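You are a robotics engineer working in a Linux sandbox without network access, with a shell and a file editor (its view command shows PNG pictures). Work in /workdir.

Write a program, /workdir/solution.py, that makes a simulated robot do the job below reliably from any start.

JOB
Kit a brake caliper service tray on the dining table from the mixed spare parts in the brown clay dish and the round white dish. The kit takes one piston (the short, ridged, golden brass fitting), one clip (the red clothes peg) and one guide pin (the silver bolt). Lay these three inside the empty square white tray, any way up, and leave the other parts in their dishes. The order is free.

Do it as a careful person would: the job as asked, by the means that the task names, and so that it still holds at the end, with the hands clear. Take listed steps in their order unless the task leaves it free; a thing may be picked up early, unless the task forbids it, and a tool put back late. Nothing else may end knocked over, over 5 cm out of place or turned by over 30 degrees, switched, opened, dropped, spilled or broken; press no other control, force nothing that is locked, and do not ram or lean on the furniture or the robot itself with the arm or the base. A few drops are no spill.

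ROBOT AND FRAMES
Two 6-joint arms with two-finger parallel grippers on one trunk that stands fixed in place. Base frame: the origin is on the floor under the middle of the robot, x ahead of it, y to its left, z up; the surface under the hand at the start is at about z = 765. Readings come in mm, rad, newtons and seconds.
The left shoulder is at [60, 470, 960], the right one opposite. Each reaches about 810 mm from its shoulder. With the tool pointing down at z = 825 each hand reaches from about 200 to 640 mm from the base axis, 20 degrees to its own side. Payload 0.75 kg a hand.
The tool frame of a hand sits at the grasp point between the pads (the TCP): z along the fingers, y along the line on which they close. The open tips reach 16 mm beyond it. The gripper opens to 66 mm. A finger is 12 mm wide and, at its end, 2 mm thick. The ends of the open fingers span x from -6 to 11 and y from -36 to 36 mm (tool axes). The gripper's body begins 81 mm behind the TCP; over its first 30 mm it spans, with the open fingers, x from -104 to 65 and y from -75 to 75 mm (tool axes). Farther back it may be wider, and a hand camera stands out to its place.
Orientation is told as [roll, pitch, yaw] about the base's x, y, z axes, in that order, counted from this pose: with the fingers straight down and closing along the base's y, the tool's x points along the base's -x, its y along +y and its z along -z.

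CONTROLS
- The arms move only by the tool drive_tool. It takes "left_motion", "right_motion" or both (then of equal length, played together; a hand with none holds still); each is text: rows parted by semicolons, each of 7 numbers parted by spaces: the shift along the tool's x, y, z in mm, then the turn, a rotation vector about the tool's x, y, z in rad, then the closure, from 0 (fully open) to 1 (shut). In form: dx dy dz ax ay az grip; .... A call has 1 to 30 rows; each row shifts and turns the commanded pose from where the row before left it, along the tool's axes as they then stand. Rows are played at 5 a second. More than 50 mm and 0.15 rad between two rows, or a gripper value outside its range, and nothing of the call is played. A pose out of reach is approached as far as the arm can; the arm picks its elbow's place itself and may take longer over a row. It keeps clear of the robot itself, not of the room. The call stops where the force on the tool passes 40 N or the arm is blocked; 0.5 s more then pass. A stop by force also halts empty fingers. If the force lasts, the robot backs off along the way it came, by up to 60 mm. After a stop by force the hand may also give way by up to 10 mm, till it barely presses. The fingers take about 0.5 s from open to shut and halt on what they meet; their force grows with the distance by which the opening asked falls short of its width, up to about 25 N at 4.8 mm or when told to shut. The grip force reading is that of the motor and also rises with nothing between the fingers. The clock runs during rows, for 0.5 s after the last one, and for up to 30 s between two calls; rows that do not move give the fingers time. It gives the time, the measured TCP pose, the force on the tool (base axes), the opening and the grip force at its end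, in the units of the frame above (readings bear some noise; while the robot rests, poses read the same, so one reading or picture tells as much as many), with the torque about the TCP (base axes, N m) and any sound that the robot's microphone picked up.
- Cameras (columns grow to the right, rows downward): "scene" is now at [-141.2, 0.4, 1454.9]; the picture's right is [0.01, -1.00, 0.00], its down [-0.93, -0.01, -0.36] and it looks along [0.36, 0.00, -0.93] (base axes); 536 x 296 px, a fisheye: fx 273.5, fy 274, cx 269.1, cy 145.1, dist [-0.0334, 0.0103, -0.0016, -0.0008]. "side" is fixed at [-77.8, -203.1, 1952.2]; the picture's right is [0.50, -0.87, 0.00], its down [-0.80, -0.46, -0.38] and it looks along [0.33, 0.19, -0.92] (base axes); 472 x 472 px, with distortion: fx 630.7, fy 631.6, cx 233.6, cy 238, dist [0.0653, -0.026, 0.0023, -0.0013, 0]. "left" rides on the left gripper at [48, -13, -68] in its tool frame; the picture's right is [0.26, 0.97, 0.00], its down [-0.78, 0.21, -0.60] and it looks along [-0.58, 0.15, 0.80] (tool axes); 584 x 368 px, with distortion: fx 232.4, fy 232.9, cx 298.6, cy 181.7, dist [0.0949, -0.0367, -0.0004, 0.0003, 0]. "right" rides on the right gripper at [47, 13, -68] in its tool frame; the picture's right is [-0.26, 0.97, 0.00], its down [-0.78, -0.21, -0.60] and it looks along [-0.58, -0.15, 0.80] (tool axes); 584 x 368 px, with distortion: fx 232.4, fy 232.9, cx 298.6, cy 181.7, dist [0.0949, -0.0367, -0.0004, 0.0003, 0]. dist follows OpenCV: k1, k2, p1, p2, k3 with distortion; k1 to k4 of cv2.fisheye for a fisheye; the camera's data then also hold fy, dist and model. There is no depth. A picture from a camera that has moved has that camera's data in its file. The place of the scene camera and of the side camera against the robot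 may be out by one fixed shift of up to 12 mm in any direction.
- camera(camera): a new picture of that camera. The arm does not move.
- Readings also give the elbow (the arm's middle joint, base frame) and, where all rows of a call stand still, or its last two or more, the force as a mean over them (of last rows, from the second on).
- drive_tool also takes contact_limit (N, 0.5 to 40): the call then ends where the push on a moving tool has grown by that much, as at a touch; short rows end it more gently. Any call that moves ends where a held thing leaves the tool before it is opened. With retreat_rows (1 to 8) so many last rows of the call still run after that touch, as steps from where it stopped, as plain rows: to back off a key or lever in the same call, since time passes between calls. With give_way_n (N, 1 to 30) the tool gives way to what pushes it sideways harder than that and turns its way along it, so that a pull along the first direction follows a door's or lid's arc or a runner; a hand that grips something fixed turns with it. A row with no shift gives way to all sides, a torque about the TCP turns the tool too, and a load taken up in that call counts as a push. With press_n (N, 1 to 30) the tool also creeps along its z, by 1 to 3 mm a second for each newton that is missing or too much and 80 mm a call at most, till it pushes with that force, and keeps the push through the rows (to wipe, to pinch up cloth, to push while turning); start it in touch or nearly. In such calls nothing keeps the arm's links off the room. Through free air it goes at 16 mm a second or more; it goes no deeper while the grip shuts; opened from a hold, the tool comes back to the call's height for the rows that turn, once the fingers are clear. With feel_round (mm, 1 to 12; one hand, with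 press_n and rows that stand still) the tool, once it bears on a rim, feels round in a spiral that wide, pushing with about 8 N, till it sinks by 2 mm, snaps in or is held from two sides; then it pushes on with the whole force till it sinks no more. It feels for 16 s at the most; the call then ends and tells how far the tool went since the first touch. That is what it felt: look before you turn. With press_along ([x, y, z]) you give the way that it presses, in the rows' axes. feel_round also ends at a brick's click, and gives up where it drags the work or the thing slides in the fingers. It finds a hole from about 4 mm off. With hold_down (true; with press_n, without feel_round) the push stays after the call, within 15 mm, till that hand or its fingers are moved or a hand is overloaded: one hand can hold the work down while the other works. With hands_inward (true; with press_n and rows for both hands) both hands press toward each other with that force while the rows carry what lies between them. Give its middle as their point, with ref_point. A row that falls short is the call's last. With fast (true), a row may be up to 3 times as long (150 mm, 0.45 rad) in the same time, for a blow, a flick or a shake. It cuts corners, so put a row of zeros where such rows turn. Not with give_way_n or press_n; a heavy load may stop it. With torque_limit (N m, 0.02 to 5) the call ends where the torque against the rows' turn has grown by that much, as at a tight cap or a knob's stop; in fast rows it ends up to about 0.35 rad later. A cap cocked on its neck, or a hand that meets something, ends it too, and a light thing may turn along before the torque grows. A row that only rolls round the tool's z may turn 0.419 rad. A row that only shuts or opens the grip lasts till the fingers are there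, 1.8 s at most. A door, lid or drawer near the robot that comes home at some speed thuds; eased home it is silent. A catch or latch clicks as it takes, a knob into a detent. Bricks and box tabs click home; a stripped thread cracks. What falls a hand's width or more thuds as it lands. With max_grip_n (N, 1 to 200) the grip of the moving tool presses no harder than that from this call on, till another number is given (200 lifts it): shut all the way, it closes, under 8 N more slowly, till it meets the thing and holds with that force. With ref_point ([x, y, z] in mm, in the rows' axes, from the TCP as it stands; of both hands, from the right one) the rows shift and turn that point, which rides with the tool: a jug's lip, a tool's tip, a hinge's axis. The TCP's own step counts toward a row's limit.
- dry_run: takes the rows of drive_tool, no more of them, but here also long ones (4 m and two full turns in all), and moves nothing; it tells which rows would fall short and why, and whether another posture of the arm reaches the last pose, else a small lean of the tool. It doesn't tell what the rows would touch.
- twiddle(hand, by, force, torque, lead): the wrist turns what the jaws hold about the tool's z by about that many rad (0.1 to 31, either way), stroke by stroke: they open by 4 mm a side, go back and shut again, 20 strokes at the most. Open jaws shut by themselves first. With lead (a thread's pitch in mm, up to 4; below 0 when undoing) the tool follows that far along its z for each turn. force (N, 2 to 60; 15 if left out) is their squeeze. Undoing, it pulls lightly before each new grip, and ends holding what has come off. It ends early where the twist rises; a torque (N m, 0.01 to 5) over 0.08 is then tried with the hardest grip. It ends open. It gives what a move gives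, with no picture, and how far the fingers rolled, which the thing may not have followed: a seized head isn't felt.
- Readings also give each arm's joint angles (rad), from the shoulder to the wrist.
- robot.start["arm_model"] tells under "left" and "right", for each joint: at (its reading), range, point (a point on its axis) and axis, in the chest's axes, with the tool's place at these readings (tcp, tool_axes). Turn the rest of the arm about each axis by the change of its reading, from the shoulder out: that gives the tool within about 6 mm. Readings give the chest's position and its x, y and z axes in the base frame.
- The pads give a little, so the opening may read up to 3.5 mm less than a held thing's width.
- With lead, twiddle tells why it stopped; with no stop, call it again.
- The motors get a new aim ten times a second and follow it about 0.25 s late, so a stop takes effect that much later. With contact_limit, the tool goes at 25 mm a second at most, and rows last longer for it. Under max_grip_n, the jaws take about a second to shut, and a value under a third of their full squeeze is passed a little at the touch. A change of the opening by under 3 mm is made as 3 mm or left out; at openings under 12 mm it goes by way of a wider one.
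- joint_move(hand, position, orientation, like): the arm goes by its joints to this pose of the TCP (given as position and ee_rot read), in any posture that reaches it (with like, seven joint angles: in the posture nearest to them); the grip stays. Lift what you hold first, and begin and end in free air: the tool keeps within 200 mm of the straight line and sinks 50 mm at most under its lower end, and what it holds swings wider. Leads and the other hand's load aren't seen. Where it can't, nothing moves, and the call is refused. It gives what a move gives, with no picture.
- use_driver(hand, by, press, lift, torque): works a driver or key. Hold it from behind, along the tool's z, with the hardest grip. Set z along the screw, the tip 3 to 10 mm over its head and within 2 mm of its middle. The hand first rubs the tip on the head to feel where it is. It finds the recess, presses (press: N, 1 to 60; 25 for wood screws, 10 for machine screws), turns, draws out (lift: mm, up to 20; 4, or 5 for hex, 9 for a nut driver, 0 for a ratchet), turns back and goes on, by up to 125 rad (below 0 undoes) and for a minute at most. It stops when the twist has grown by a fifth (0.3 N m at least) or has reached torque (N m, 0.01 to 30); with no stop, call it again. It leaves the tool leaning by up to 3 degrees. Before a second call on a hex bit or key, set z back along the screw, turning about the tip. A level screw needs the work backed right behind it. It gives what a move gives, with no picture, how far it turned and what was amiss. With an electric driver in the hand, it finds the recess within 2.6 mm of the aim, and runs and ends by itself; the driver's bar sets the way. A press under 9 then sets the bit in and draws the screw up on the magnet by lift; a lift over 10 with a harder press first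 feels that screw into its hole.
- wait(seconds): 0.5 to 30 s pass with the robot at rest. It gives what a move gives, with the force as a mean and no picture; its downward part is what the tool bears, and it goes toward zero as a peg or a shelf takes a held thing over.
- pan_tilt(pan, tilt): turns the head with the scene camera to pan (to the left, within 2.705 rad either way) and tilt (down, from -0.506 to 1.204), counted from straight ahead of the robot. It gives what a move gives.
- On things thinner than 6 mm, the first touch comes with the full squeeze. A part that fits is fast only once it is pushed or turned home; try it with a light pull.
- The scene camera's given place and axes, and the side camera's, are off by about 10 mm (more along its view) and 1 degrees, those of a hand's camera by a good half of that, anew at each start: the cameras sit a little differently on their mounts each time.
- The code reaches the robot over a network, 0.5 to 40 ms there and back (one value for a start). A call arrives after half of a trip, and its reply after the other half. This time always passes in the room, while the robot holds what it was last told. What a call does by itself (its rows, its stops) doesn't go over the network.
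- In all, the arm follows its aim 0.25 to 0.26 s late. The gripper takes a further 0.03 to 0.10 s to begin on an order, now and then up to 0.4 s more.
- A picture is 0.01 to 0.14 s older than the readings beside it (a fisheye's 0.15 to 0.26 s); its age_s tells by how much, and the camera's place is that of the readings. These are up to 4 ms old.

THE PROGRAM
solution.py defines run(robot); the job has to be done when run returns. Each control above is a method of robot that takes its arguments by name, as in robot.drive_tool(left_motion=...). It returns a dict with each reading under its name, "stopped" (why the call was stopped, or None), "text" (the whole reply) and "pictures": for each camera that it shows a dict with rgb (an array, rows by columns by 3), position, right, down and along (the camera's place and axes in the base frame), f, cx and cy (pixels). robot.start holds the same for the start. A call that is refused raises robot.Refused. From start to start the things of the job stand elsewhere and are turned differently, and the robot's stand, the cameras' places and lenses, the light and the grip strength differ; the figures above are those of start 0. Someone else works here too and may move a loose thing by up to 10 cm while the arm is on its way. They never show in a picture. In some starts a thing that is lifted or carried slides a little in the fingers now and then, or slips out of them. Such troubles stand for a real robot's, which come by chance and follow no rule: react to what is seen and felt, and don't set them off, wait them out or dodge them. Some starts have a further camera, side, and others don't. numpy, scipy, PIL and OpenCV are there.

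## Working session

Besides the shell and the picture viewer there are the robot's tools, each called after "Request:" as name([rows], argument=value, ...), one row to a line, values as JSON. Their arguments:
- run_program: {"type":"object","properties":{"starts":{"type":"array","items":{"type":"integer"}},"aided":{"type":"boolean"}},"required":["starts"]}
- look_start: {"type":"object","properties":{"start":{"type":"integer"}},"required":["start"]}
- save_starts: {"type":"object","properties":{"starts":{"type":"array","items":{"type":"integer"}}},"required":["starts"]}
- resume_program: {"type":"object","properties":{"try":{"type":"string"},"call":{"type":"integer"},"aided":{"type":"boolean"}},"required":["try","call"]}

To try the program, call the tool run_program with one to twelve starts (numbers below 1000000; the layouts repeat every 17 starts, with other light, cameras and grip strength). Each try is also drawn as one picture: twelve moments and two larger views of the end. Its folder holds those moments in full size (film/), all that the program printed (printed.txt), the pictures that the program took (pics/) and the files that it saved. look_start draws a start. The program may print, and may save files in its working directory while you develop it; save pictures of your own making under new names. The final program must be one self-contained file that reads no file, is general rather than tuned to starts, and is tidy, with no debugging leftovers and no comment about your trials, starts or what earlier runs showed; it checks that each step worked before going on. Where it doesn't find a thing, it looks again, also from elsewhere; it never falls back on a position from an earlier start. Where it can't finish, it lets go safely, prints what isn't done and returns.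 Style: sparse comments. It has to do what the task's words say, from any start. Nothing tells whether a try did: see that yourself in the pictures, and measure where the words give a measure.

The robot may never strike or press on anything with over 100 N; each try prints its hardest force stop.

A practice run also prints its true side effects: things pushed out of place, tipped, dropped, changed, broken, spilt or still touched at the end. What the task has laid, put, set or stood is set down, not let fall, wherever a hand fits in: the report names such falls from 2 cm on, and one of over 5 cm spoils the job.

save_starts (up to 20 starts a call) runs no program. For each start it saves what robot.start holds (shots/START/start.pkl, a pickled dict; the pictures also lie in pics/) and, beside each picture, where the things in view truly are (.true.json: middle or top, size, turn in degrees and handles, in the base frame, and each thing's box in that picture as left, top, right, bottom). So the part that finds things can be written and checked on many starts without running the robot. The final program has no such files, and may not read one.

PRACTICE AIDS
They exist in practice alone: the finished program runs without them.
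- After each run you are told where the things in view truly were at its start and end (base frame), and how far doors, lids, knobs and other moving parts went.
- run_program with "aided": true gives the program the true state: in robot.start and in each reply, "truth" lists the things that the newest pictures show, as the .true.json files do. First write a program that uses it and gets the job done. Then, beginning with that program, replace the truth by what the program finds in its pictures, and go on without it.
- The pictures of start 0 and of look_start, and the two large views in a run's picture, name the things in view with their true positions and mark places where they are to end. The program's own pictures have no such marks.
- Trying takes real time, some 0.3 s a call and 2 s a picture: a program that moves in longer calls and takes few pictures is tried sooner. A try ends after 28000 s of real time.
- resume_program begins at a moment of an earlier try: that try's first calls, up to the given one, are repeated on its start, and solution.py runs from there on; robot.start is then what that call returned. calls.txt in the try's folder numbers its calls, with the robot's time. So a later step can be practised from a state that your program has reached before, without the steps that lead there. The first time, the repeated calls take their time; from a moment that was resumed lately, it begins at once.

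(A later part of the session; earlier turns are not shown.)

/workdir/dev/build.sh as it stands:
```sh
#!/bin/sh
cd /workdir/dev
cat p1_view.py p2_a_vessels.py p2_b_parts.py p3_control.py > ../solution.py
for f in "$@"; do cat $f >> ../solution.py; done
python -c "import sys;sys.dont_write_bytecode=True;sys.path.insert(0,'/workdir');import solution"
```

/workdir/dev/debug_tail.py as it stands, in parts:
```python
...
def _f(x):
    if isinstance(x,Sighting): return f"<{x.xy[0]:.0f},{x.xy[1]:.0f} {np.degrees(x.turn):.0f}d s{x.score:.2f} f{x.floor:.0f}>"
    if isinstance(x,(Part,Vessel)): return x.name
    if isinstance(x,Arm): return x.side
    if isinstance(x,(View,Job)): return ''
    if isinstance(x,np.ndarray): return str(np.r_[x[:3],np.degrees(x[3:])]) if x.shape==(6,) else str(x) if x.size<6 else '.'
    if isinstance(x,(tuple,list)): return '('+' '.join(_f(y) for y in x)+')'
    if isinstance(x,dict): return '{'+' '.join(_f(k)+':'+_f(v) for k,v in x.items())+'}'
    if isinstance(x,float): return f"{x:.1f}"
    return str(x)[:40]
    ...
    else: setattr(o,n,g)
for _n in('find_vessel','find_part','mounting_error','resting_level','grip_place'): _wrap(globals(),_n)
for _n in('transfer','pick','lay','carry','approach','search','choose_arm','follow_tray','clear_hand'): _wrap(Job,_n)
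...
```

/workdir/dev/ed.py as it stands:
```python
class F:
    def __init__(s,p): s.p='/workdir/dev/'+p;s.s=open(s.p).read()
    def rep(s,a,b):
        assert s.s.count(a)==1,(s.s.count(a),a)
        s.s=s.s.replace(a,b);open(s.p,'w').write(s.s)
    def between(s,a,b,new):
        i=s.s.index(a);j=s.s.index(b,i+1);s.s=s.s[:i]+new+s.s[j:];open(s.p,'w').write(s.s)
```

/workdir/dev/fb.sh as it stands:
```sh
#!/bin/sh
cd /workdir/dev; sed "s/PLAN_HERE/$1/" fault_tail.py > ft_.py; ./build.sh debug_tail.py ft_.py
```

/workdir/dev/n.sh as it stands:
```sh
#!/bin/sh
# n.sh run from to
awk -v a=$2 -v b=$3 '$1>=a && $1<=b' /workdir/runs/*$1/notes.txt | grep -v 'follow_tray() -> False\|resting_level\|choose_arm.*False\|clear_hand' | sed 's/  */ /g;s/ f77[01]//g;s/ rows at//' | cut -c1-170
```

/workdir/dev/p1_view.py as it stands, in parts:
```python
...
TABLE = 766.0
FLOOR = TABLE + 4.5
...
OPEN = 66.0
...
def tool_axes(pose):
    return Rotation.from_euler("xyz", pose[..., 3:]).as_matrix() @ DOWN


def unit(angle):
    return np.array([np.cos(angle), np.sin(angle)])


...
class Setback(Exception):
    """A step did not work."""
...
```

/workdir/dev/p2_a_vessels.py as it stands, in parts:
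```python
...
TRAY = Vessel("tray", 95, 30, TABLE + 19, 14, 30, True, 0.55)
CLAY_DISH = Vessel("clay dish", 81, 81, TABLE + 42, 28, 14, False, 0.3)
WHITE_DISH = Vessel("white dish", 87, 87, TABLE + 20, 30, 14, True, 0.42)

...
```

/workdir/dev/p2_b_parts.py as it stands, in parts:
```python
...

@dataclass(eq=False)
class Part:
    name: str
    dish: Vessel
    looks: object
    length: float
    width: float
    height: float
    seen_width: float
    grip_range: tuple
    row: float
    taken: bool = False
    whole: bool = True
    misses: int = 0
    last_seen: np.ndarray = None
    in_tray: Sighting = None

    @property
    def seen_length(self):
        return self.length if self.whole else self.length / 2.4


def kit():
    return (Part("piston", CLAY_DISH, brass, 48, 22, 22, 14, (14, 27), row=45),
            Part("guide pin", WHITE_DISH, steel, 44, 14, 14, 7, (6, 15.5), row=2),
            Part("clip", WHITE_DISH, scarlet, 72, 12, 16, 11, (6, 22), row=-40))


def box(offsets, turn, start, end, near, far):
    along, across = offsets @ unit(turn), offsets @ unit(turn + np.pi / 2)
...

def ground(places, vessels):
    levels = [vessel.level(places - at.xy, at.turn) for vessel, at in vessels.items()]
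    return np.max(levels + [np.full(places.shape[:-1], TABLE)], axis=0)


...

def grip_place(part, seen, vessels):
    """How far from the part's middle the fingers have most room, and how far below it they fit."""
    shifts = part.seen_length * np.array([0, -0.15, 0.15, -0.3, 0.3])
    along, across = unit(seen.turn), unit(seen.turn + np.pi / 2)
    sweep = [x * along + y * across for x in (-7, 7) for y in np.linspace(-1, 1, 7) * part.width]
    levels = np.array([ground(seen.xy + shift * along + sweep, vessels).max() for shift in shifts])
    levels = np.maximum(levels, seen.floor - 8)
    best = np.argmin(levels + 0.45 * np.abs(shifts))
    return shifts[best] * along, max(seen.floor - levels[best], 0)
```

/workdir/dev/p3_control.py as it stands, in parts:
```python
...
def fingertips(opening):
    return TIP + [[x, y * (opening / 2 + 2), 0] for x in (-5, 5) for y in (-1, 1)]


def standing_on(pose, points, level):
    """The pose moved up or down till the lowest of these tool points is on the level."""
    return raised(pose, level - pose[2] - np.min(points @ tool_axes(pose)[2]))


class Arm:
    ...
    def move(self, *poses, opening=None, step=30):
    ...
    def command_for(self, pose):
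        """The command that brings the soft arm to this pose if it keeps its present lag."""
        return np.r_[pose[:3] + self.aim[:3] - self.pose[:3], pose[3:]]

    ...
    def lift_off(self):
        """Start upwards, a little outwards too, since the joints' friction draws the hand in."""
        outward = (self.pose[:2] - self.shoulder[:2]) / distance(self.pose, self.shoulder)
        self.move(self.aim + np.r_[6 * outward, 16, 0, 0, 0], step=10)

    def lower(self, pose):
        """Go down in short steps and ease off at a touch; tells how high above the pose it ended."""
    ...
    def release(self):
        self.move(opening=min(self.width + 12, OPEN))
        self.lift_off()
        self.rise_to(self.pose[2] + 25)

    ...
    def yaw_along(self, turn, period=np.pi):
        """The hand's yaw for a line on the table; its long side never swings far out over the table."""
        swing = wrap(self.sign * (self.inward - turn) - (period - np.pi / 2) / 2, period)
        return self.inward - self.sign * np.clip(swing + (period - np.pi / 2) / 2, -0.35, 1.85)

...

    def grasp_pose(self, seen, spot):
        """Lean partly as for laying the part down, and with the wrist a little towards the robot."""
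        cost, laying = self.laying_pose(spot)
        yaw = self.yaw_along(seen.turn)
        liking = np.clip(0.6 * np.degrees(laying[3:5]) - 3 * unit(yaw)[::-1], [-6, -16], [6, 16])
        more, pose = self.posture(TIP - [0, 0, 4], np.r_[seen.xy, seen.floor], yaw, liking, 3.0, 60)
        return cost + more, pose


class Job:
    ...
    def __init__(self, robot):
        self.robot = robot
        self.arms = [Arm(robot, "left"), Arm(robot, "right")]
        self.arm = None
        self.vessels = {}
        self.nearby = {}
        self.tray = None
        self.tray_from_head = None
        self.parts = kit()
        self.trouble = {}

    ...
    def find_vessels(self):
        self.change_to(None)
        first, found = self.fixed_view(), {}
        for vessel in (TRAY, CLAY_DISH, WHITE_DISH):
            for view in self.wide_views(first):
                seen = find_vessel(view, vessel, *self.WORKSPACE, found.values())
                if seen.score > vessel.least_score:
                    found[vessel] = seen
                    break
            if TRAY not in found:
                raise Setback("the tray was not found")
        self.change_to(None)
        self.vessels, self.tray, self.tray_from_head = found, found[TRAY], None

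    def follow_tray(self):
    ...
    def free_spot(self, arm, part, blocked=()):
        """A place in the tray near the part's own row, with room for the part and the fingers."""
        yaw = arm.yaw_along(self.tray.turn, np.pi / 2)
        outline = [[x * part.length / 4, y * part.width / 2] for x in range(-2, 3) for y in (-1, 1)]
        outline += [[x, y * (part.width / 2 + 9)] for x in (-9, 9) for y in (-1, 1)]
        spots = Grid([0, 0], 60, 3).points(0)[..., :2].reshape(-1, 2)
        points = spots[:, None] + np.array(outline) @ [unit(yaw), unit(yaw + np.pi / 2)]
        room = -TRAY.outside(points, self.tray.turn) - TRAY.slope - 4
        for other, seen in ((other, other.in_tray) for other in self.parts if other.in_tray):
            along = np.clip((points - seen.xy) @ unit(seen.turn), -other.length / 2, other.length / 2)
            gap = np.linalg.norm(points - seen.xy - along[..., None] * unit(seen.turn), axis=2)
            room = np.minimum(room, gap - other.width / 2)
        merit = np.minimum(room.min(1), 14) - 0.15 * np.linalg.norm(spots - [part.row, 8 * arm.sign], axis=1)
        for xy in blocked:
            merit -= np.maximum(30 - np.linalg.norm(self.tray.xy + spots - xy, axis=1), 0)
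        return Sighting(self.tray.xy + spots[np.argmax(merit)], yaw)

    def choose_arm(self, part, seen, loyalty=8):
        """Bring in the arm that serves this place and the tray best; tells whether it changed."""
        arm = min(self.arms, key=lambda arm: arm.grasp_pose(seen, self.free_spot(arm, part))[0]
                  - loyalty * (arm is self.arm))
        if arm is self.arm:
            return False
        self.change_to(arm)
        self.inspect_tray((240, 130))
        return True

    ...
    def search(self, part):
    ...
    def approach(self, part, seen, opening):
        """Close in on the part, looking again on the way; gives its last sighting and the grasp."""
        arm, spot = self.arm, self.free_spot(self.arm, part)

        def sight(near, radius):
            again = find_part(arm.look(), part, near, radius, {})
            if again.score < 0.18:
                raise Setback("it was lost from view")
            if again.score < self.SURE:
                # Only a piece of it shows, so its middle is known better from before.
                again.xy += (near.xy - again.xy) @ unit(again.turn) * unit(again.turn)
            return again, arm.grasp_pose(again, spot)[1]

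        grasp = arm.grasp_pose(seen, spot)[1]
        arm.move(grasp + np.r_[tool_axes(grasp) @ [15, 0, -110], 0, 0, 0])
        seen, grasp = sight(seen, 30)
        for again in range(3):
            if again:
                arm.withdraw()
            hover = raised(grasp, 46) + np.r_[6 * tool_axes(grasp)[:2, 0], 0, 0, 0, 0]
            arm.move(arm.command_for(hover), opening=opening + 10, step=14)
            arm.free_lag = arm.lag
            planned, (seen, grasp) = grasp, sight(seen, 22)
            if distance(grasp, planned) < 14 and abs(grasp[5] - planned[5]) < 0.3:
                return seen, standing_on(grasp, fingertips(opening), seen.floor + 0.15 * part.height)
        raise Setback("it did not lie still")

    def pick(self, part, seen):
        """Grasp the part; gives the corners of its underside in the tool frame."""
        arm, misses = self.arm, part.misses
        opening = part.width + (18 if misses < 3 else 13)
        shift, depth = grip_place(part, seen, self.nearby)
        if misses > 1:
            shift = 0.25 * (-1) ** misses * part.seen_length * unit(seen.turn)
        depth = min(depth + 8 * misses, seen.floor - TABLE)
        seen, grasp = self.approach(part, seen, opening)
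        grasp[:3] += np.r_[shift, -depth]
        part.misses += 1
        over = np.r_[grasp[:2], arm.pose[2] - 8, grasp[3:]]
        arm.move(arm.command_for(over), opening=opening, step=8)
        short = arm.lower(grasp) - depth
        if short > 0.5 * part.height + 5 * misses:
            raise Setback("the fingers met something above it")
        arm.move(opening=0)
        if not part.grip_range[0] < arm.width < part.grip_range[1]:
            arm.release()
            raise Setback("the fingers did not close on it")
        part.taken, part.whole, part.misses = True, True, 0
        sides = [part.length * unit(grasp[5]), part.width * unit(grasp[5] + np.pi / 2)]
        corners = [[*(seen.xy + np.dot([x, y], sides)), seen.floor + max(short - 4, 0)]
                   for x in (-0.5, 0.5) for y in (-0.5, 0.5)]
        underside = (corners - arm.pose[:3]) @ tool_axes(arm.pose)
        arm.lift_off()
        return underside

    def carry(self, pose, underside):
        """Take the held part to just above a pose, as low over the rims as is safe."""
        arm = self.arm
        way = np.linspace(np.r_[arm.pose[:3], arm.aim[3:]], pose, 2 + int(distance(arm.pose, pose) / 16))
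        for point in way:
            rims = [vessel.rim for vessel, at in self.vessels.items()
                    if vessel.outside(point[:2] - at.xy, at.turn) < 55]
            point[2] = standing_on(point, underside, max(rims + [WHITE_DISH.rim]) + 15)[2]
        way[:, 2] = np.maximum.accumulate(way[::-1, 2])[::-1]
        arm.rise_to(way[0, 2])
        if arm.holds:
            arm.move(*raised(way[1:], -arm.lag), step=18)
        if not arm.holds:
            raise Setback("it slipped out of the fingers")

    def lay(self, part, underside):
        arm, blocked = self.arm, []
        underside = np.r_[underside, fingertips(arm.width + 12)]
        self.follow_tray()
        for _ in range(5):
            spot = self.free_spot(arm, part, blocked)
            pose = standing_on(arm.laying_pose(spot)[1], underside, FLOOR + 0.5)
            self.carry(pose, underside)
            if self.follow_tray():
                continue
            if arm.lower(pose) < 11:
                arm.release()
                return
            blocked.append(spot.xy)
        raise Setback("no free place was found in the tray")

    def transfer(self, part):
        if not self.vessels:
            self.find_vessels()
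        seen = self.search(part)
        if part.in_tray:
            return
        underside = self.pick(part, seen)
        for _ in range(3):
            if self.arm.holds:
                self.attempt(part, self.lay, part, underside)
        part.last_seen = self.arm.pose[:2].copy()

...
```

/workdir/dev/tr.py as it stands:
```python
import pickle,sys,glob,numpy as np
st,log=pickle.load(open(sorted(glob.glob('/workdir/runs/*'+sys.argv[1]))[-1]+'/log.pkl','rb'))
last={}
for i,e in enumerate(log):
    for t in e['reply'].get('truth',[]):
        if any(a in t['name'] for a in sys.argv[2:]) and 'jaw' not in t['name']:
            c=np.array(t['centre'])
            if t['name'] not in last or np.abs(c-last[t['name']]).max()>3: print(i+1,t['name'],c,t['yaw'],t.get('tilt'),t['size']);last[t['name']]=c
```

View /workdir/runs/012_start10/film.png

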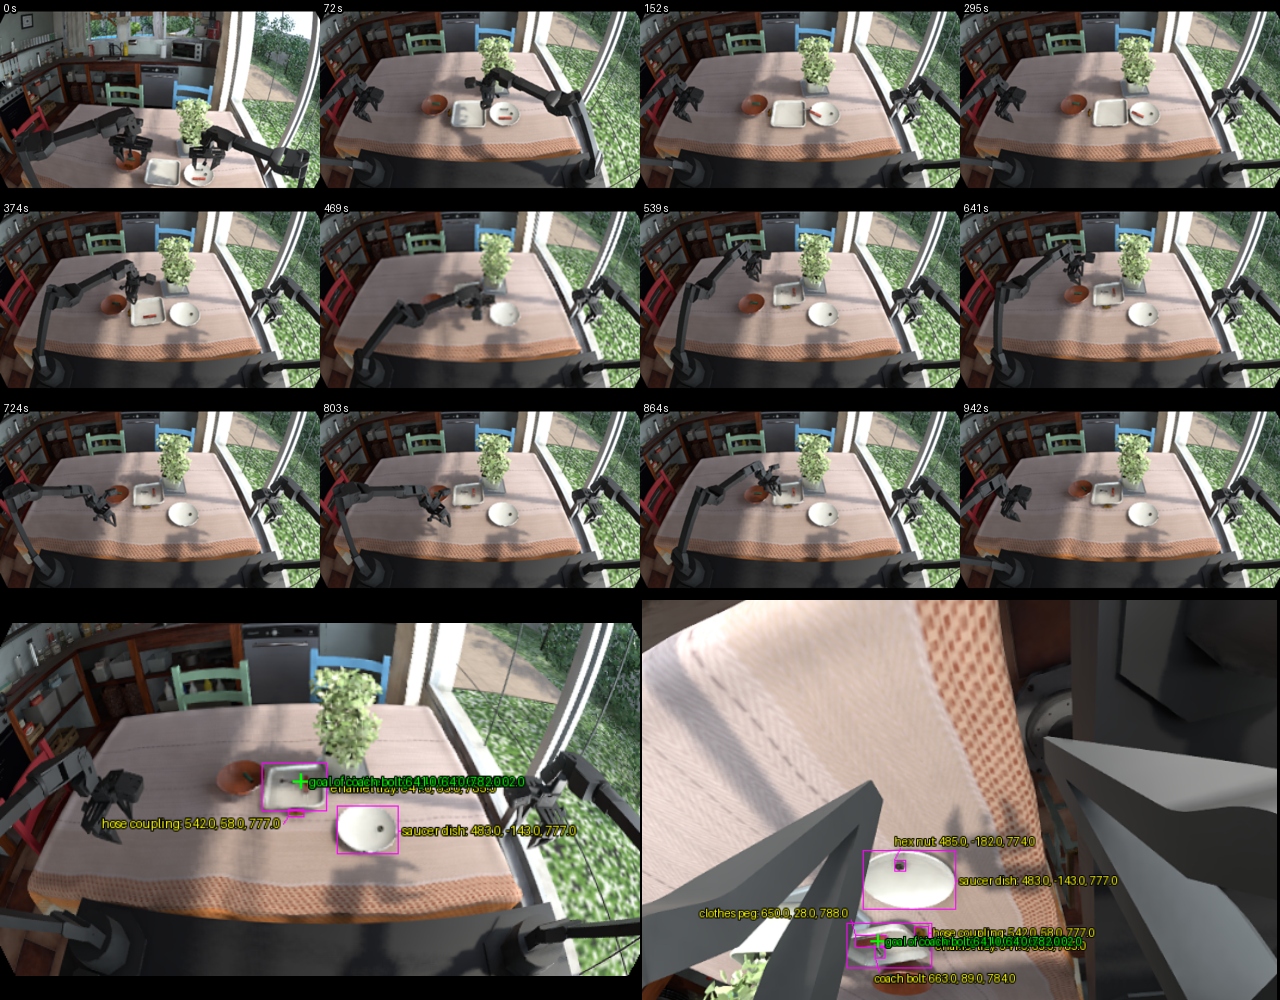

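```bash
cd /workdir/dev; ./n.sh 012_start10 289 305 | grep -o 'w [0-9.]*$' | tr '\n' ' '; python - <<'E'
from ed import F
c=F('p2_a_vessels.py')
c.rep('87, 87, TABLE + 20, 30, 14','87, 87, TABLE + 20, 35, 14')
c=F('p2_b_parts.py')
c.rep('''    whole: bool = True
''','''    whole: bool = True
    by_ends: bool = False
''')
c.rep('''        return self.length if self.whole else self.length / 2.4
''','''        return self.length if self.whole else self.length / 2.4

    @property
    def size_in_hand(self):
        return np.array([self.width, self.length] if self.by_ends else [self.length, self.width])

    def fits(self, width):
        low, high = (self.length - 8, self.length + 6) if self.by_ends else self.grip_range
        return low < width < high
''')
c.rep("(6, 15.5)","(10, 15.5)")
c.rep("(6, 22)","(8, 22)")
c.s=c.s[:c.s.index('def grip_place(')]+'''@dataclass
class Grip:
    shift: np.ndarray
    by_ends: bool
    opening: float
    awkwardness: float
    level: float = FLOOR


def plan_grip(part, seen, vessels):
    """The grip that gets farthest down the part; the light vessels tip if a finger rests on them."""
    grips = [Grip(shift * unit(seen.turn), False, part.width + slack, 0.3 * abs(shift) + cost)
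             for shift in part.seen_length * np.linspace(-0.36, 0.36, 7)
             for slack, cost in ((18, 0), (12, 3))]
    if part.whole and part.length + 16 <= OPEN:
        grips.append(Grip(np.zeros(2), True, part.length + 16, 7))
    rise, x, y = np.mgrid[0:43:6, -1:1:3j, -1:1:21j].reshape(3, -1)
    for grip in grips:
        turn = seen.turn + grip.by_ends * np.pi / 2
        fingers = (np.outer(x * (6 + 0.28 * rise), unit(turn))
                   + np.outer(y * (grip.opening / 2 + 2 + 0.3 * rise), unit(turn + np.pi / 2)))
        free = np.max(ground(seen.xy + grip.shift + fingers, vessels) - rise)
        grip.level = max(min(free, seen.floor), free - 3, seen.floor - 8 * (1 + part.misses))
    grips = [grip for grip in grips if grip.level <= WHITE_DISH.rim]
    if not grips:
        raise Setback("it lies where the fingers do not fit")
    grips.sort(key=lambda grip: grip.level + grip.awkwardness)
    return grips[max(part.misses - 1, 0) % len(grips)]
'''
c.rep('def ground(','def ground(')
c=F('p3_control.py')
c.rep('''    def grasp_pose(self, seen, spot):''','''    def grasp_pose(self, part, seen, spot):''')
c.rep("yaw = self.yaw_along(seen.turn)","yaw = self.yaw_along(seen.turn + part.by_ends * np.pi / 2)")
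c.rep("arm.grasp_pose(seen, self.free_spot(arm, part))","arm.grasp_pose(part, seen, self.free_spot(arm, part))")
c.rep("arm.grasp_pose(again, spot)","arm.grasp_pose(part, again, spot)")
c.rep("arm.grasp_pose(seen, spot)","arm.grasp_pose(part, seen, spot)")
c.rep('''        outline = [[x * part.length / 4, y * part.width / 2] for x in range(-2, 3) for y in (-1, 1)]
        outline += [[x, y * (part.width / 2 + 9)] for x in (-9, 9) for y in (-1, 1)]
''','''        long, wide = part.size_in_hand / 2
        outline = [[x, y] for x in np.linspace(-long, long, 5) for y in (-wide, 0, wide)]
        outline += [[x, y] for x in (-9, 9) for y in (-wide - 9, wide + 9)]
''')
c.between('    def pick(','    def carry(','''    def pick(self, part, seen):
        """Grasp the part; gives the corners of its underside in the tool frame."""
        arm, grip = self.arm, plan_grip(part, seen, self.nearby)
        part.by_ends = grip.by_ends
        seen, grasp = self.approach(part, seen, grip.opening)
        grasp[:2] += grip.shift
        level = grip.level + 0.15 * part.height - min(part.misses, 2)
        grasp = standing_on(grasp, fingertips(grip.opening), level)
        part.misses += 1
        over = np.r_[grasp[:2], arm.pose[2] - 8, grasp[3:]]
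        arm.move(arm.command_for(over), opening=grip.opening, step=8)
        short = arm.lower(grasp)
        if short > 0.3 * part.height + 3 * part.misses:
            raise Setback("the fingers met something above it")
        arm.move(opening=0)
        if not part.fits(arm.width):
            arm.release()
            raise Setback("the fingers did not close on it")
        part.taken, part.whole, part.misses = True, True, 0
        sides = part.size_in_hand[:, None] * [unit(grasp[5]), unit(grasp[5] + np.pi / 2)]
        floor = max(seen.floor, level + short - 0.5 * part.height)
        corners = [[*(seen.xy + [x, y] @ sides), floor] for x in (-0.5, 0.5) for y in (-0.5, 0.5)]
        underside = (corners - arm.pose[:3]) @ tool_axes(arm.pose)
        arm.lift_off()
        return underside

''')
c.rep("return seen, standing_on(grasp, fingertips(opening), seen.floor + 0.15 * part.height)","return seen, grasp")
c.rep("opening=opening + 10, step=14","opening=min(opening + 10, OPEN), step=14")
c.rep('''        seen = self.search(part)
        if part.in_tray:''','''        part.by_ends = False
        seen = self.search(part)
        if part.in_tray:''')
c=F('debug_tail.py')
c.rep("'grip_place'","'plan_grip'")
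c.rep("    if isinstance(x,Arm)","    if isinstance(x,Grip): return f'G{x.shift} ends={x.by_ends} o{x.opening} l{x.level:.1f}'\n    if isinstance(x,Arm)")
E
./fb.sh "{('slip','piston'):(.25,.7),('slip','guide pin'):(.25,.7),('slip','clip'):(.25,.7)}"
```

```text
w 66.0 w 42.0 w 32.0 w 32.0 w 32.0 w 32.0 w 32.0 w 32.0 w 32.0 w 32.0 w 12.9 w 12.9 w 12.9 
```

Request:
run_program(starts=[0,9,10], aided=true)

```text
start 0: the program ran to its end; ended at 554 s after 361 calls; force stops 0; side effects: none; picture: runs/013_start0/film.png
truly, at the start (base frame, mm): hose coupling middle [385.0, 180.0, 782.0], turned -90.0 degrees; enamel tray middle [362.0, -14.0, 777.0], turned -7.0 degrees; clothes peg middle [340.0, -220.0, 773.0], turned -90.0 degrees; coach bolt middle [405.0, -220.0, 777.0], turned -90.0 degrees; hex nut middle [373.0, -260.0, 774.0], turned -90.0 degrees; clothes peg jaw middle [340.0, -225.0, 781.0], turned to -0.0 degrees (shut 0.0, open 11.0); saucer dish middle [370.0, -220.0, 777.0], turned -90.0 degrees; basil plant middle [592.0, -173.0, 943.0], turned -82.0 degrees; plant saucer middle [595.0, -175.0, 774.0], turned -82.0 degrees; clay casserole dish middle [410.0, 180.0, 787.0], turned -90.0 degrees; battery cell middle [440.0, 180.0, 778.0], turned -90.0 degrees
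truly, at the end (base frame, mm): hose coupling middle [396.0, 91.0, 802.0], turned -98.0 degrees; enamel tray middle [362.0, -16.0, 777.0], turned -8.0 degrees; clothes peg middle [326.0, -29.0, 774.0], turned -98.0 degrees; coach bolt middle [366.0, -29.0, 778.0], turned -99.0 degrees; hex nut middle [373.0, -261.0, 774.0], turned -90.0 degrees; saucer dish middle [370.0, -221.0, 777.0], turned -90.0 degrees; clay casserole dish middle [411.0, 182.0, 787.0], turned -90.0 degrees; battery cell middle [441.0, 182.0, 778.0], turned -90.0 degrees; basil plant middle [592.0, -173.0, 943.0], turned -82.0 degrees
truly, parts that move: clothes peg jaw turns from 0 (shut) to 11 (open) degrees: -0 at the start, -0 to -0 on the way, -0 at the end
33 FAULT slip piston -> ([398.0, 90.0, 803.0], -98.0, 60)
SETBACK 33 carry injected slip
71 FAULT slip guide pin -> ([379.0, -194.0, 777.0], -37.0, 90)
SETBACK 71 carry injected slip
101 FAULT slip clip -> ([329.0, -133.0, 790.0], -103.0, 0)
SETBACK 101 carry injected slip
SETBACK 141 approach it did not lie still
SETBACK 262 search it was not found
SETBACK 278 approach it was lost from view
SETBACK 302 approach it did not lie still
SETBACK 326 approach it did not lie still
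SETBACK 349 approach it did not lie still
Not done: the piston was not seen in the tray; it did not lie still

start 9: the program ran to its end; ended at 444 s after 293 calls; force stops 0; side effects: saucer dish was pushed out of place; hex nut was pushed out of place; picture: runs/013_start9/film.png
truly, at the start (base frame, mm): hose coupling middle [385.0, 212.0, 782.0], turned -90.0 degrees; enamel tray middle [370.0, 12.0, 776.0], turned -90.0 degrees; clothes peg middle [340.0, -188.0, 773.0], turned -90.0 degrees; coach bolt middle [405.0, -188.0, 777.0], turned -90.0 degrees; clay casserole dish middle [410.0, 212.0, 787.0], turned -90.0 degrees; battery cell middle [440.0, 212.0, 778.0], turned -90.0 degrees; clothes peg jaw middle [340.0, -193.0, 781.0], turned to -0.0 degrees (shut 0.0, open 11.0); saucer dish middle [370.0, -188.0, 777.0], turned -90.0 degrees; hex nut middle [373.0, -228.0, 774.0], turned -90.0 degrees; basil plant middle [592.0, -141.0, 943.0], turned -82.0 degrees; plant saucer middle [595.0, -143.0, 774.0], turned -82.0 degrees
truly, at the end (base frame, mm): hose coupling middle [412.0, 69.0, 781.0], turned -103.0 degrees; enamel tray middle [359.0, 34.0, 776.0], turned -98.0 degrees; clothes peg middle [320.0, 38.0, 773.0], turned -102.0 degrees; coach bolt middle [368.0, 17.0, 777.0], turned -96.0 degrees; clay casserole dish middle [416.0, 227.0, 787.0], turned -85.0 degrees; battery cell middle [445.0, 230.0, 778.0], turned -85.0 degrees; saucer dish middle [435.0, -194.0, 777.0], turned -57.0 degrees; hex nut middle [403.0, -173.0, 774.0], turned -57.0 degrees
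truly, parts that move: clothes peg jaw turns from 0 (shut) to 11 (open) degrees: -0 at the start, -0 to -0 on the way, -0 at the end
34 FAULT slip piston -> ([410.0, 121.0, 787.0], -93.0, 30)
SETBACK 34 carry injected slip
73 FAULT slip guide pin -> ([389.0, -159.0, 780.0], -67.0, 22)
SETBACK 73 carry injected slip
104 FAULT slip clip -> ([334.0, -103.0, 780.0], -133.0, 21)
SETBACK 104 carry injected slip
SETBACK 143 search it was not found
The piston, the clip and the guide pin lie in the tray.

start 10: the program ran to its end; ended at 373 s after 263 calls; force stops 0; side effects: none; picture: runs/013_start10/film.png
truly, at the start (base frame, mm): hose coupling middle [501.0, 250.0, 782.0], turned -90.0 degrees; enamel tray middle [486.0, 50.0, 776.0], turned -90.0 degrees; clothes peg middle [456.0, -150.0, 773.0], turned -90.0 degrees; coach bolt middle [521.0, -150.0, 777.0], turned -90.0 degrees; clothes peg jaw middle [456.0, -155.0, 781.0], turned to -0.0 degrees (shut 0.0, open 11.0); saucer dish middle [486.0, -150.0, 777.0], turned -90.0 degrees; hex nut middle [489.0, -190.0, 774.0], turned -90.0 degrees; basil plant middle [707.0, -103.0, 943.0], turned -82.0 degrees; clay casserole dish middle [526.0, 250.0, 787.0], turned -90.0 degrees; plant saucer middle [710.0, -105.0, 774.0], turned -82.0 degrees; battery cell middle [556.0, 250.0, 778.0], turned -90.0 degrees
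truly, at the end (base frame, mm): hose coupling middle [524.0, 67.0, 781.0], turned 87.0 degrees; enamel tray middle [479.0, 51.0, 776.0], turned -89.0 degrees; clothes peg middle [435.0, 57.0, 776.0], turned -94.0 degrees; coach bolt middle [481.0, 35.0, 777.0], turned -97.0 degrees; clay casserole dish middle [530.0, 260.0, 787.0], turned -87.0 degrees; hex nut middle [488.0, -191.0, 774.0], turned -89.0 degrees; battery cell middle [560.0, 261.0, 778.0], turned -87.0 degrees; saucer dish middle [485.0, -151.0, 777.0], turned -89.0 degrees
truly, parts that move: clothes peg jaw turns from 0 (shut) to 11 (open) degrees: -0 at the start, -0 to -0 on the way, -0 at the end
33 FAULT slip piston -> ([504.0, 164.0, 787.0], 56.0, 156)
SETBACK 33 carry injected slip
73 FAULT slip guide pin -> ([507.0, -61.0, 794.0], -92.0, 2)
SETBACK 73 carry injected slip
106 FAULT slip clip -> ([476.0, -98.0, 785.0], -105.0, 90)
SETBACK 106 carry injected slip
The piston, the clip and the guide pin lie in the tray.
```

```bash
cd /workdir/dev; python tr.py 013_start9 "saucer d" tray peg | awk '$1>104' | sed 's/  */ /g;s/\[[0-9.]*, .*//' | head -34; grep 'plan_grip\|approach(' ../runs/013_start9/notes.txt | sed 's/{.*}//;s/  */ /g' | awk '$1>104'
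```

```text
212 clothes peg [ 341. -102. 771.] -153.0 25 
212 saucer dish [ 370. -185. 787.] -93.0 13 
213 clothes peg [ 342. -106. 772.] -153.0 44 
213 saucer dish [ 374. -183. 793.] -89.0 20 
214 saucer dish [ 372. -179. 798.] -89.0 28 
216 saucer dish [ 379. -175. 800.] -79.0 29 
217 enamel tray [363. 31. 776.] -101.0 0 
217 clothes peg [ 333. -102. 769.] -112.0 3 
217 saucer dish [ 439. -192. 777.] -55.0 0 
218 clothes peg [ 331. -104. 773.] -112.0 3 
220 clothes peg [ 332. -104. 797.] -112.0 3 
222 clothes peg [328. 36. 814.] -104.0 2 
224 clothes peg [327. 37. 806.] -104.0 3 
225 clothes peg [328. 40. 800.] -104.0 2 
226 clothes peg [327. 39. 789.] -104.0 2 
227 clothes peg [325. 37. 779.] -104.0 2 
228 clothes peg [326. 38. 774.] -104.0 2 
263 enamel tray [358. 30. 776.] -99.0 0 
263 clothes peg [320. 35. 774.] -103.0 0 
276 saucer dish [ 435. -194. 777.] -57.0 0 
277 enamel tray [359. 34. 776.] -98.0 0 
158 plan_grip(guide pin <389,-162 -62d s0.80 f766> ) -> G[ 0. -0.] ends=False o32 l766.0 
162 approach( guide pin <389,-162 -62d s0.80 f766> 32) -> (<387,-156 -57d s0.80 f766> [ 384.7 -153.8 778. -4. 0. 123.5]) 
197 plan_grip(clip <342,-94 46d s0.61 f777> ) -> G[-11.9 -12.5] ends=False o30 l768.6 
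205 approach( clip <342,-94 46d s0.61 f777> 30) -> (<343,-95 45d s0.40 f777> [343.3 -92.8 788.7 -2. -2. 69.9]) 
251 plan_grip(piston <403,118 85d s0.80 f777> ) -> G[-0.7 -7.2] ends=False o40 l774.7 
255 approach( piston <403,118 85d s0.80 f777> 40) -> (<400,116 82d s0.83 f777> [399.1 113. 788.9 2. 0. -97.6]) 
```

```bash
cd /workdir/dev; ./n.sh 013_start9 143 197 | grep 'find_vessel.*\(white\|480\)\|plan_grip' | cut -c1-200
```

```text
158 plan_grip(guide pin <389,-162 -62d s0.80 f766> {tray:<365,10 0d s1.07>}) -> G[ 0. -0.] ends=False o32 l766.0 
197 plan_grip(clip <342,-94 46d s0.61 f777> {tray:<366,14 0d s1.03>}) -> G[-11.9 -12.5] ends=False o30 l768.6 
```

```bash
cd /workdir/dev; python - <<'E'
from ed import F
c=F('p2_b_parts.py')
c.rep("    taken: bool = False\n","    taken: int = 0\n")
c=F('p3_control.py')
c.rep("part.taken, part.whole, part.misses = True, True, 0","part.taken, part.whole, part.misses = part.taken + 1, True, 0")
c.rep('''        self.vessels = {}
        raise Setback("it was not found")''','''        self.mapped = False
        raise Setback("it was not found")''')
c.rep('''        self.vessels = {}
        raise Setback("the tray is not''','''        self.mapped = False
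        raise Setback("the tray is not''')
c.rep('''        self.nearby = {}
        self.tray = None''','''        self.mapped = False
        self.nearby = {}
        self.tray = None''')
c.rep("        self.vessels, self.tray, self.tray_from_head = found, found[TRAY], None\n","        self.vessels.update(found)\n        self.tray, self.tray_from_head, self.mapped = found[TRAY], None, True\n")
c.rep("        if not self.vessels:\n","        if not self.mapped:\n")
c.rep("def carry(self, pose, underside):","def carry(self, pose, underside, clearance):")
c.rep("[WHITE_DISH.rim]) + 15)[2]","[WHITE_DISH.rim]) + clearance)[2]")
c.rep('''            self.carry(pose, underside)
''','''            # A part taken up from where it fell may hang askew.
            self.carry(pose, underside, 15 if part.taken == 1 else 32)
''')
E
./fb.sh "{'seed':1,('slip','piston'):(.25,.7),('slip','guide pin'):(.3,.7),('slip','clip'):(.3,.7)}"
```

```text
(no output)
```

Request:
run_program(starts=[9,4,16,11], aided=true)

```text
start 9: the program ran to its end; ended at 504 s after 359 calls; force stops 0; side effects: none; picture: runs/014_start9/film.png
truly, at the start (base frame, mm): hose coupling middle [385.0, 212.0, 782.0], turned -90.0 degrees; enamel tray middle [370.0, 12.0, 776.0], turned -90.0 degrees; clothes peg middle [340.0, -188.0, 773.0], turned -90.0 degrees; coach bolt middle [405.0, -188.0, 777.0], turned -90.0 degrees; clay casserole dish middle [410.0, 212.0, 787.0], turned -90.0 degrees; battery cell middle [440.0, 212.0, 778.0], turned -90.0 degrees; clothes peg jaw middle [340.0, -193.0, 781.0], turned to -0.0 degrees (shut 0.0, open 11.0); saucer dish middle [370.0, -188.0, 777.0], turned -90.0 degrees; hex nut middle [373.0, -228.0, 774.0], turned -90.0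 degrees; basil plant middle [592.0, -141.0, 943.0], turned -82.0 degrees; plant saucer middle [595.0, -143.0, 774.0], turned -82.0 degrees
truly, at the end (base frame, mm): hose coupling middle [415.0, 29.0, 781.0], turned 89.0 degrees; enamel tray middle [372.0, 10.0, 776.0], turned -91.0 degrees; clothes peg middle [332.0, -13.0, 773.0], turned -92.0 degrees; coach bolt middle [374.0, -1.0, 777.0], turned 90.0 degrees; hex nut middle [374.0, -232.0, 774.0], turned -90.0 degrees; clay casserole dish middle [409.0, 202.0, 787.0], turned -90.0 degrees; saucer dish middle [372.0, -193.0, 777.0], turned -90.0 degrees; battery cell middle [441.0, 211.0, 778.0], turned -81.0 degrees
truly, parts that move: clothes peg jaw turns from 0 (shut) to 11 (open) degrees: -0 at the start, -0 to -0 on the way, -0 at the end
34 FAULT slip piston -> ([413.0, 180.0, 787.0], -10.0, 140)
SETBACK 34 carry injected slip
73 FAULT slip guide pin -> ([387.0, -165.0, 777.0], 170.0, 90)
SETBACK 73 carry injected slip
103 FAULT slip clip -> ([338.0, -77.0, 790.0], -69.0, 23)
SETBACK 103 carry injected slip
SETBACK 135 pick the fingers did not close on it
SETBACK 212 pick the fingers did not close on it
SETBACK 285 pick the fingers met something above it
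SETBACK 309 pick the fingers did not close on it
The piston, the clip and the guide pin lie in the tray.

start 4: the program ran to its end; ended at 308 s after 252 calls; force stops 0; side effects: none; picture: runs/014_start4/film.png
truly, at the start (base frame, mm): hose coupling middle [385.0, 347.0, 782.0], turned -90.0 degrees; enamel tray middle [370.0, 147.0, 776.0], turned -90.0 degrees; clothes peg middle [340.0, -53.0, 773.0], turned -90.0 degrees; coach bolt middle [405.0, -53.0, 777.0], turned -90.0 degrees; clothes peg jaw middle [340.0, -58.0, 781.0], turned to -0.0 degrees (shut 0.0, open 11.0); saucer dish middle [370.0, -53.0, 777.0], turned -90.0 degrees; hex nut middle [373.0, -93.0, 774.0], turned -90.0 degrees; basil plant middle [592.0, -5.0, 943.0], turned -82.0 degrees; clay casserole dish middle [410.0, 347.0, 787.0], turned -90.0 degrees; battery cell middle [440.0, 347.0, 778.0], turned -90.0 degrees; plant saucer middle [595.0, -7.0, 774.0], turned -82.0 degrees
truly, at the end (base frame, mm): hose coupling middle [393.0, 109.0, 781.0], turned 168.0 degrees; enamel tray middle [365.0, 146.0, 776.0], turned -92.0 degrees; clothes peg middle [317.0, 129.0, 773.0], turned -91.0 degrees; coach bolt middle [365.0, 151.0, 777.0], turned -92.0 degrees; clay casserole dish middle [407.0, 353.0, 787.0], turned -91.0 degrees; battery cell middle [437.0, 353.0, 778.0], turned -91.0 degrees; clothes peg jaw middle [317.0, 124.0, 781.0], turned to -0.0 degrees (shut 0.0, open 11.0); hex nut middle [374.0, -93.0, 774.0], turned -90.0 degrees
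truly, parts that move: clothes peg jaw turns from 0 (shut) to 11 (open) degrees: -0 at the start, -0 to -0 on the way, -0 at the end
32 FAULT slip piston -> ([425.0, 261.0, 777.0], 169.0, 90)
SETBACK 32 carry injected slip
64 FAULT slip guide pin -> ([390.0, 1.0, 786.0], -104.0, 25)
SETBACK 64 carry injected slip
95 FAULT slip clip -> ([340.0, 25.0, 790.0], -76.0, 2)
SETBACK 95 carry injected slip
SETBACK 119 pick the fingers did not close on it
The piston, the clip and the guide pin lie in the tray.

start 16: the program ran to its end; ended at 704 s after 419 calls; force stops 0; side effects: none; picture: runs/014_start16/film.png
truly, at the start (base frame, mm): hose coupling middle [483.0, 250.0, 782.0], turned -90.0 degrees; enamel tray middle [468.0, 50.0, 776.0], turned -90.0 degrees; clothes peg middle [438.0, -150.0, 773.0], turned -90.0 degrees; coach bolt middle [503.0, -150.0, 777.0], turned -90.0 degrees; clothes peg jaw middle [438.0, -155.0, 781.0], turned to -0.0 degrees (shut 0.0, open 11.0); hex nut middle [471.0, -190.0, 774.0], turned -90.0 degrees; saucer dish middle [468.0, -150.0, 777.0], turned -90.0 degrees; clay casserole dish middle [508.0, 250.0, 787.0], turned -90.0 degrees; battery cell middle [538.0, 250.0, 778.0], turned -90.0 degrees; basil plant middle [690.0, -103.0, 943.0], turned -82.0 degrees; plant saucer middle [693.0, -105.0, 774.0], turned -82.0 degrees
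truly, at the end (base frame, mm): hose coupling middle [509.0, 62.0, 781.0], turned -91.0 degrees; enamel tray middle [468.0, 51.0, 776.0], turned -90.0 degrees; clothes peg middle [424.0, 67.0, 776.0], turned -87.0 degrees; coach bolt middle [506.0, -58.0, 773.0], turned -176.0 degrees; clay casserole dish middle [504.0, 249.0, 787.0], turned -90.0 degrees; battery cell middle [530.0, 252.0, 778.0], turned -71.0 degrees; hex nut middle [470.0, -190.0, 774.0], turned -90.0 degrees; saucer dish middle [468.0, -150.0, 777.0], turned -90.0 degrees
truly, parts that move: clothes peg jaw turns from 0 (shut) to 11 (open) degrees: -0 at the start, -0 to -0 on the way, -0 at the end
34 FAULT slip piston -> ([516.0, 235.0, 782.0], -67.0, 90)
SETBACK 34 carry injected slip
72 FAULT slip guide pin -> ([506.0, -58.0, 773.0], -176.0, 0)
SETBACK 72 carry injected slip
105 FAULT slip clip -> ([452.0, -85.0, 789.0], -67.0, 90)
SETBACK 105 carry injected slip
SETBACK 187 search it was not found
SETBACK 265 search it was not found
SETBACK 301 search it was not found
SETBACK 337 search it was not found
SETBACK 373 search it was not found
SETBACK 409 search it was not found
Not done: the guide pin was not seen in the tray; it was not found

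start 11: the program ran to its end; ended at 371 s after 281 calls; force stops 0; side effects: none; picture: runs/014_start11/film.png
truly, at the start (base frame, mm): hose coupling middle [385.0, 92.0, 782.0], turned -90.0 degrees; enamel tray middle [370.0, -108.0, 776.0], turned -90.0 degrees; clothes peg middle [340.0, -308.0, 773.0], turned -90.0 degrees; coach bolt middle [405.0, -308.0, 777.0], turned -90.0 degrees; clay casserole dish middle [410.0, 92.0, 787.0], turned -90.0 degrees; battery cell middle [440.0, 92.0, 778.0], turned -90.0 degrees; basil plant middle [592.0, -261.0, 943.0], turned -82.0 degrees; hex nut middle [373.0, -348.0, 774.0], turned -90.0 degrees; saucer dish middle [370.0, -308.0, 777.0], turned -90.0 degrees; clothes peg jaw middle [340.0, -313.0, 781.0], turned to -0.0 degrees (shut 0.0, open 11.0); plant saucer middle [595.0, -263.0, 774.0], turned -82.0 degrees
truly, at the end (base frame, mm): hose coupling middle [414.0, -132.0, 781.0], turned 90.0 degrees; enamel tray middle [370.0, -112.0, 776.0], turned -91.0 degrees; clothes peg middle [333.0, -211.0, 785.0], turned -66.0 degrees; coach bolt middle [371.0, -119.0, 777.0], turned -91.0 degrees; hex nut middle [376.0, -348.0, 774.0], turned -90.0 degrees; saucer dish middle [373.0, -308.0, 777.0], turned -90.0 degrees; clothes peg jaw middle [336.0, -219.0, 789.0], turned to -0.0 degrees (shut 0.0, open 11.0); basil plant middle [589.0, -260.0, 943.0], turned -85.0 degrees; plant saucer middle [594.0, -264.0, 774.0], turned -83.0 degrees; clay casserole dish middle [408.0, 92.0, 787.0], turned -90.0 degrees
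truly, parts that move: clothes peg jaw turns from 0 (shut) to 11 (open) degrees: -0 at the start, -0 to -0 on the way, -0 at the end
33 FAULT slip piston -> ([414.0, 90.0, 782.0], 72.0, 90)
SETBACK 33 carry injected slip
63 FAULT slip guide pin -> ([368.0, -287.0, 777.0], -106.0, 0)
SETBACK 63 carry injected slip
SETBACK 83 pick the fingers met something above it
189 FAULT slip clip -> ([335.0, -209.0, 785.0], -70.0, 26)
SETBACK 189 carry injected slip
SETBACK 207 approach it was lost from view
SETBACK 225 approach it was lost from view
SETBACK 249 pick the fingers met something above it
SETBACK 261 approach it was lost from view
SETBACK 271 approach it was lost from view
Not done: the clip was not seen in the tray; it was lost from view
```

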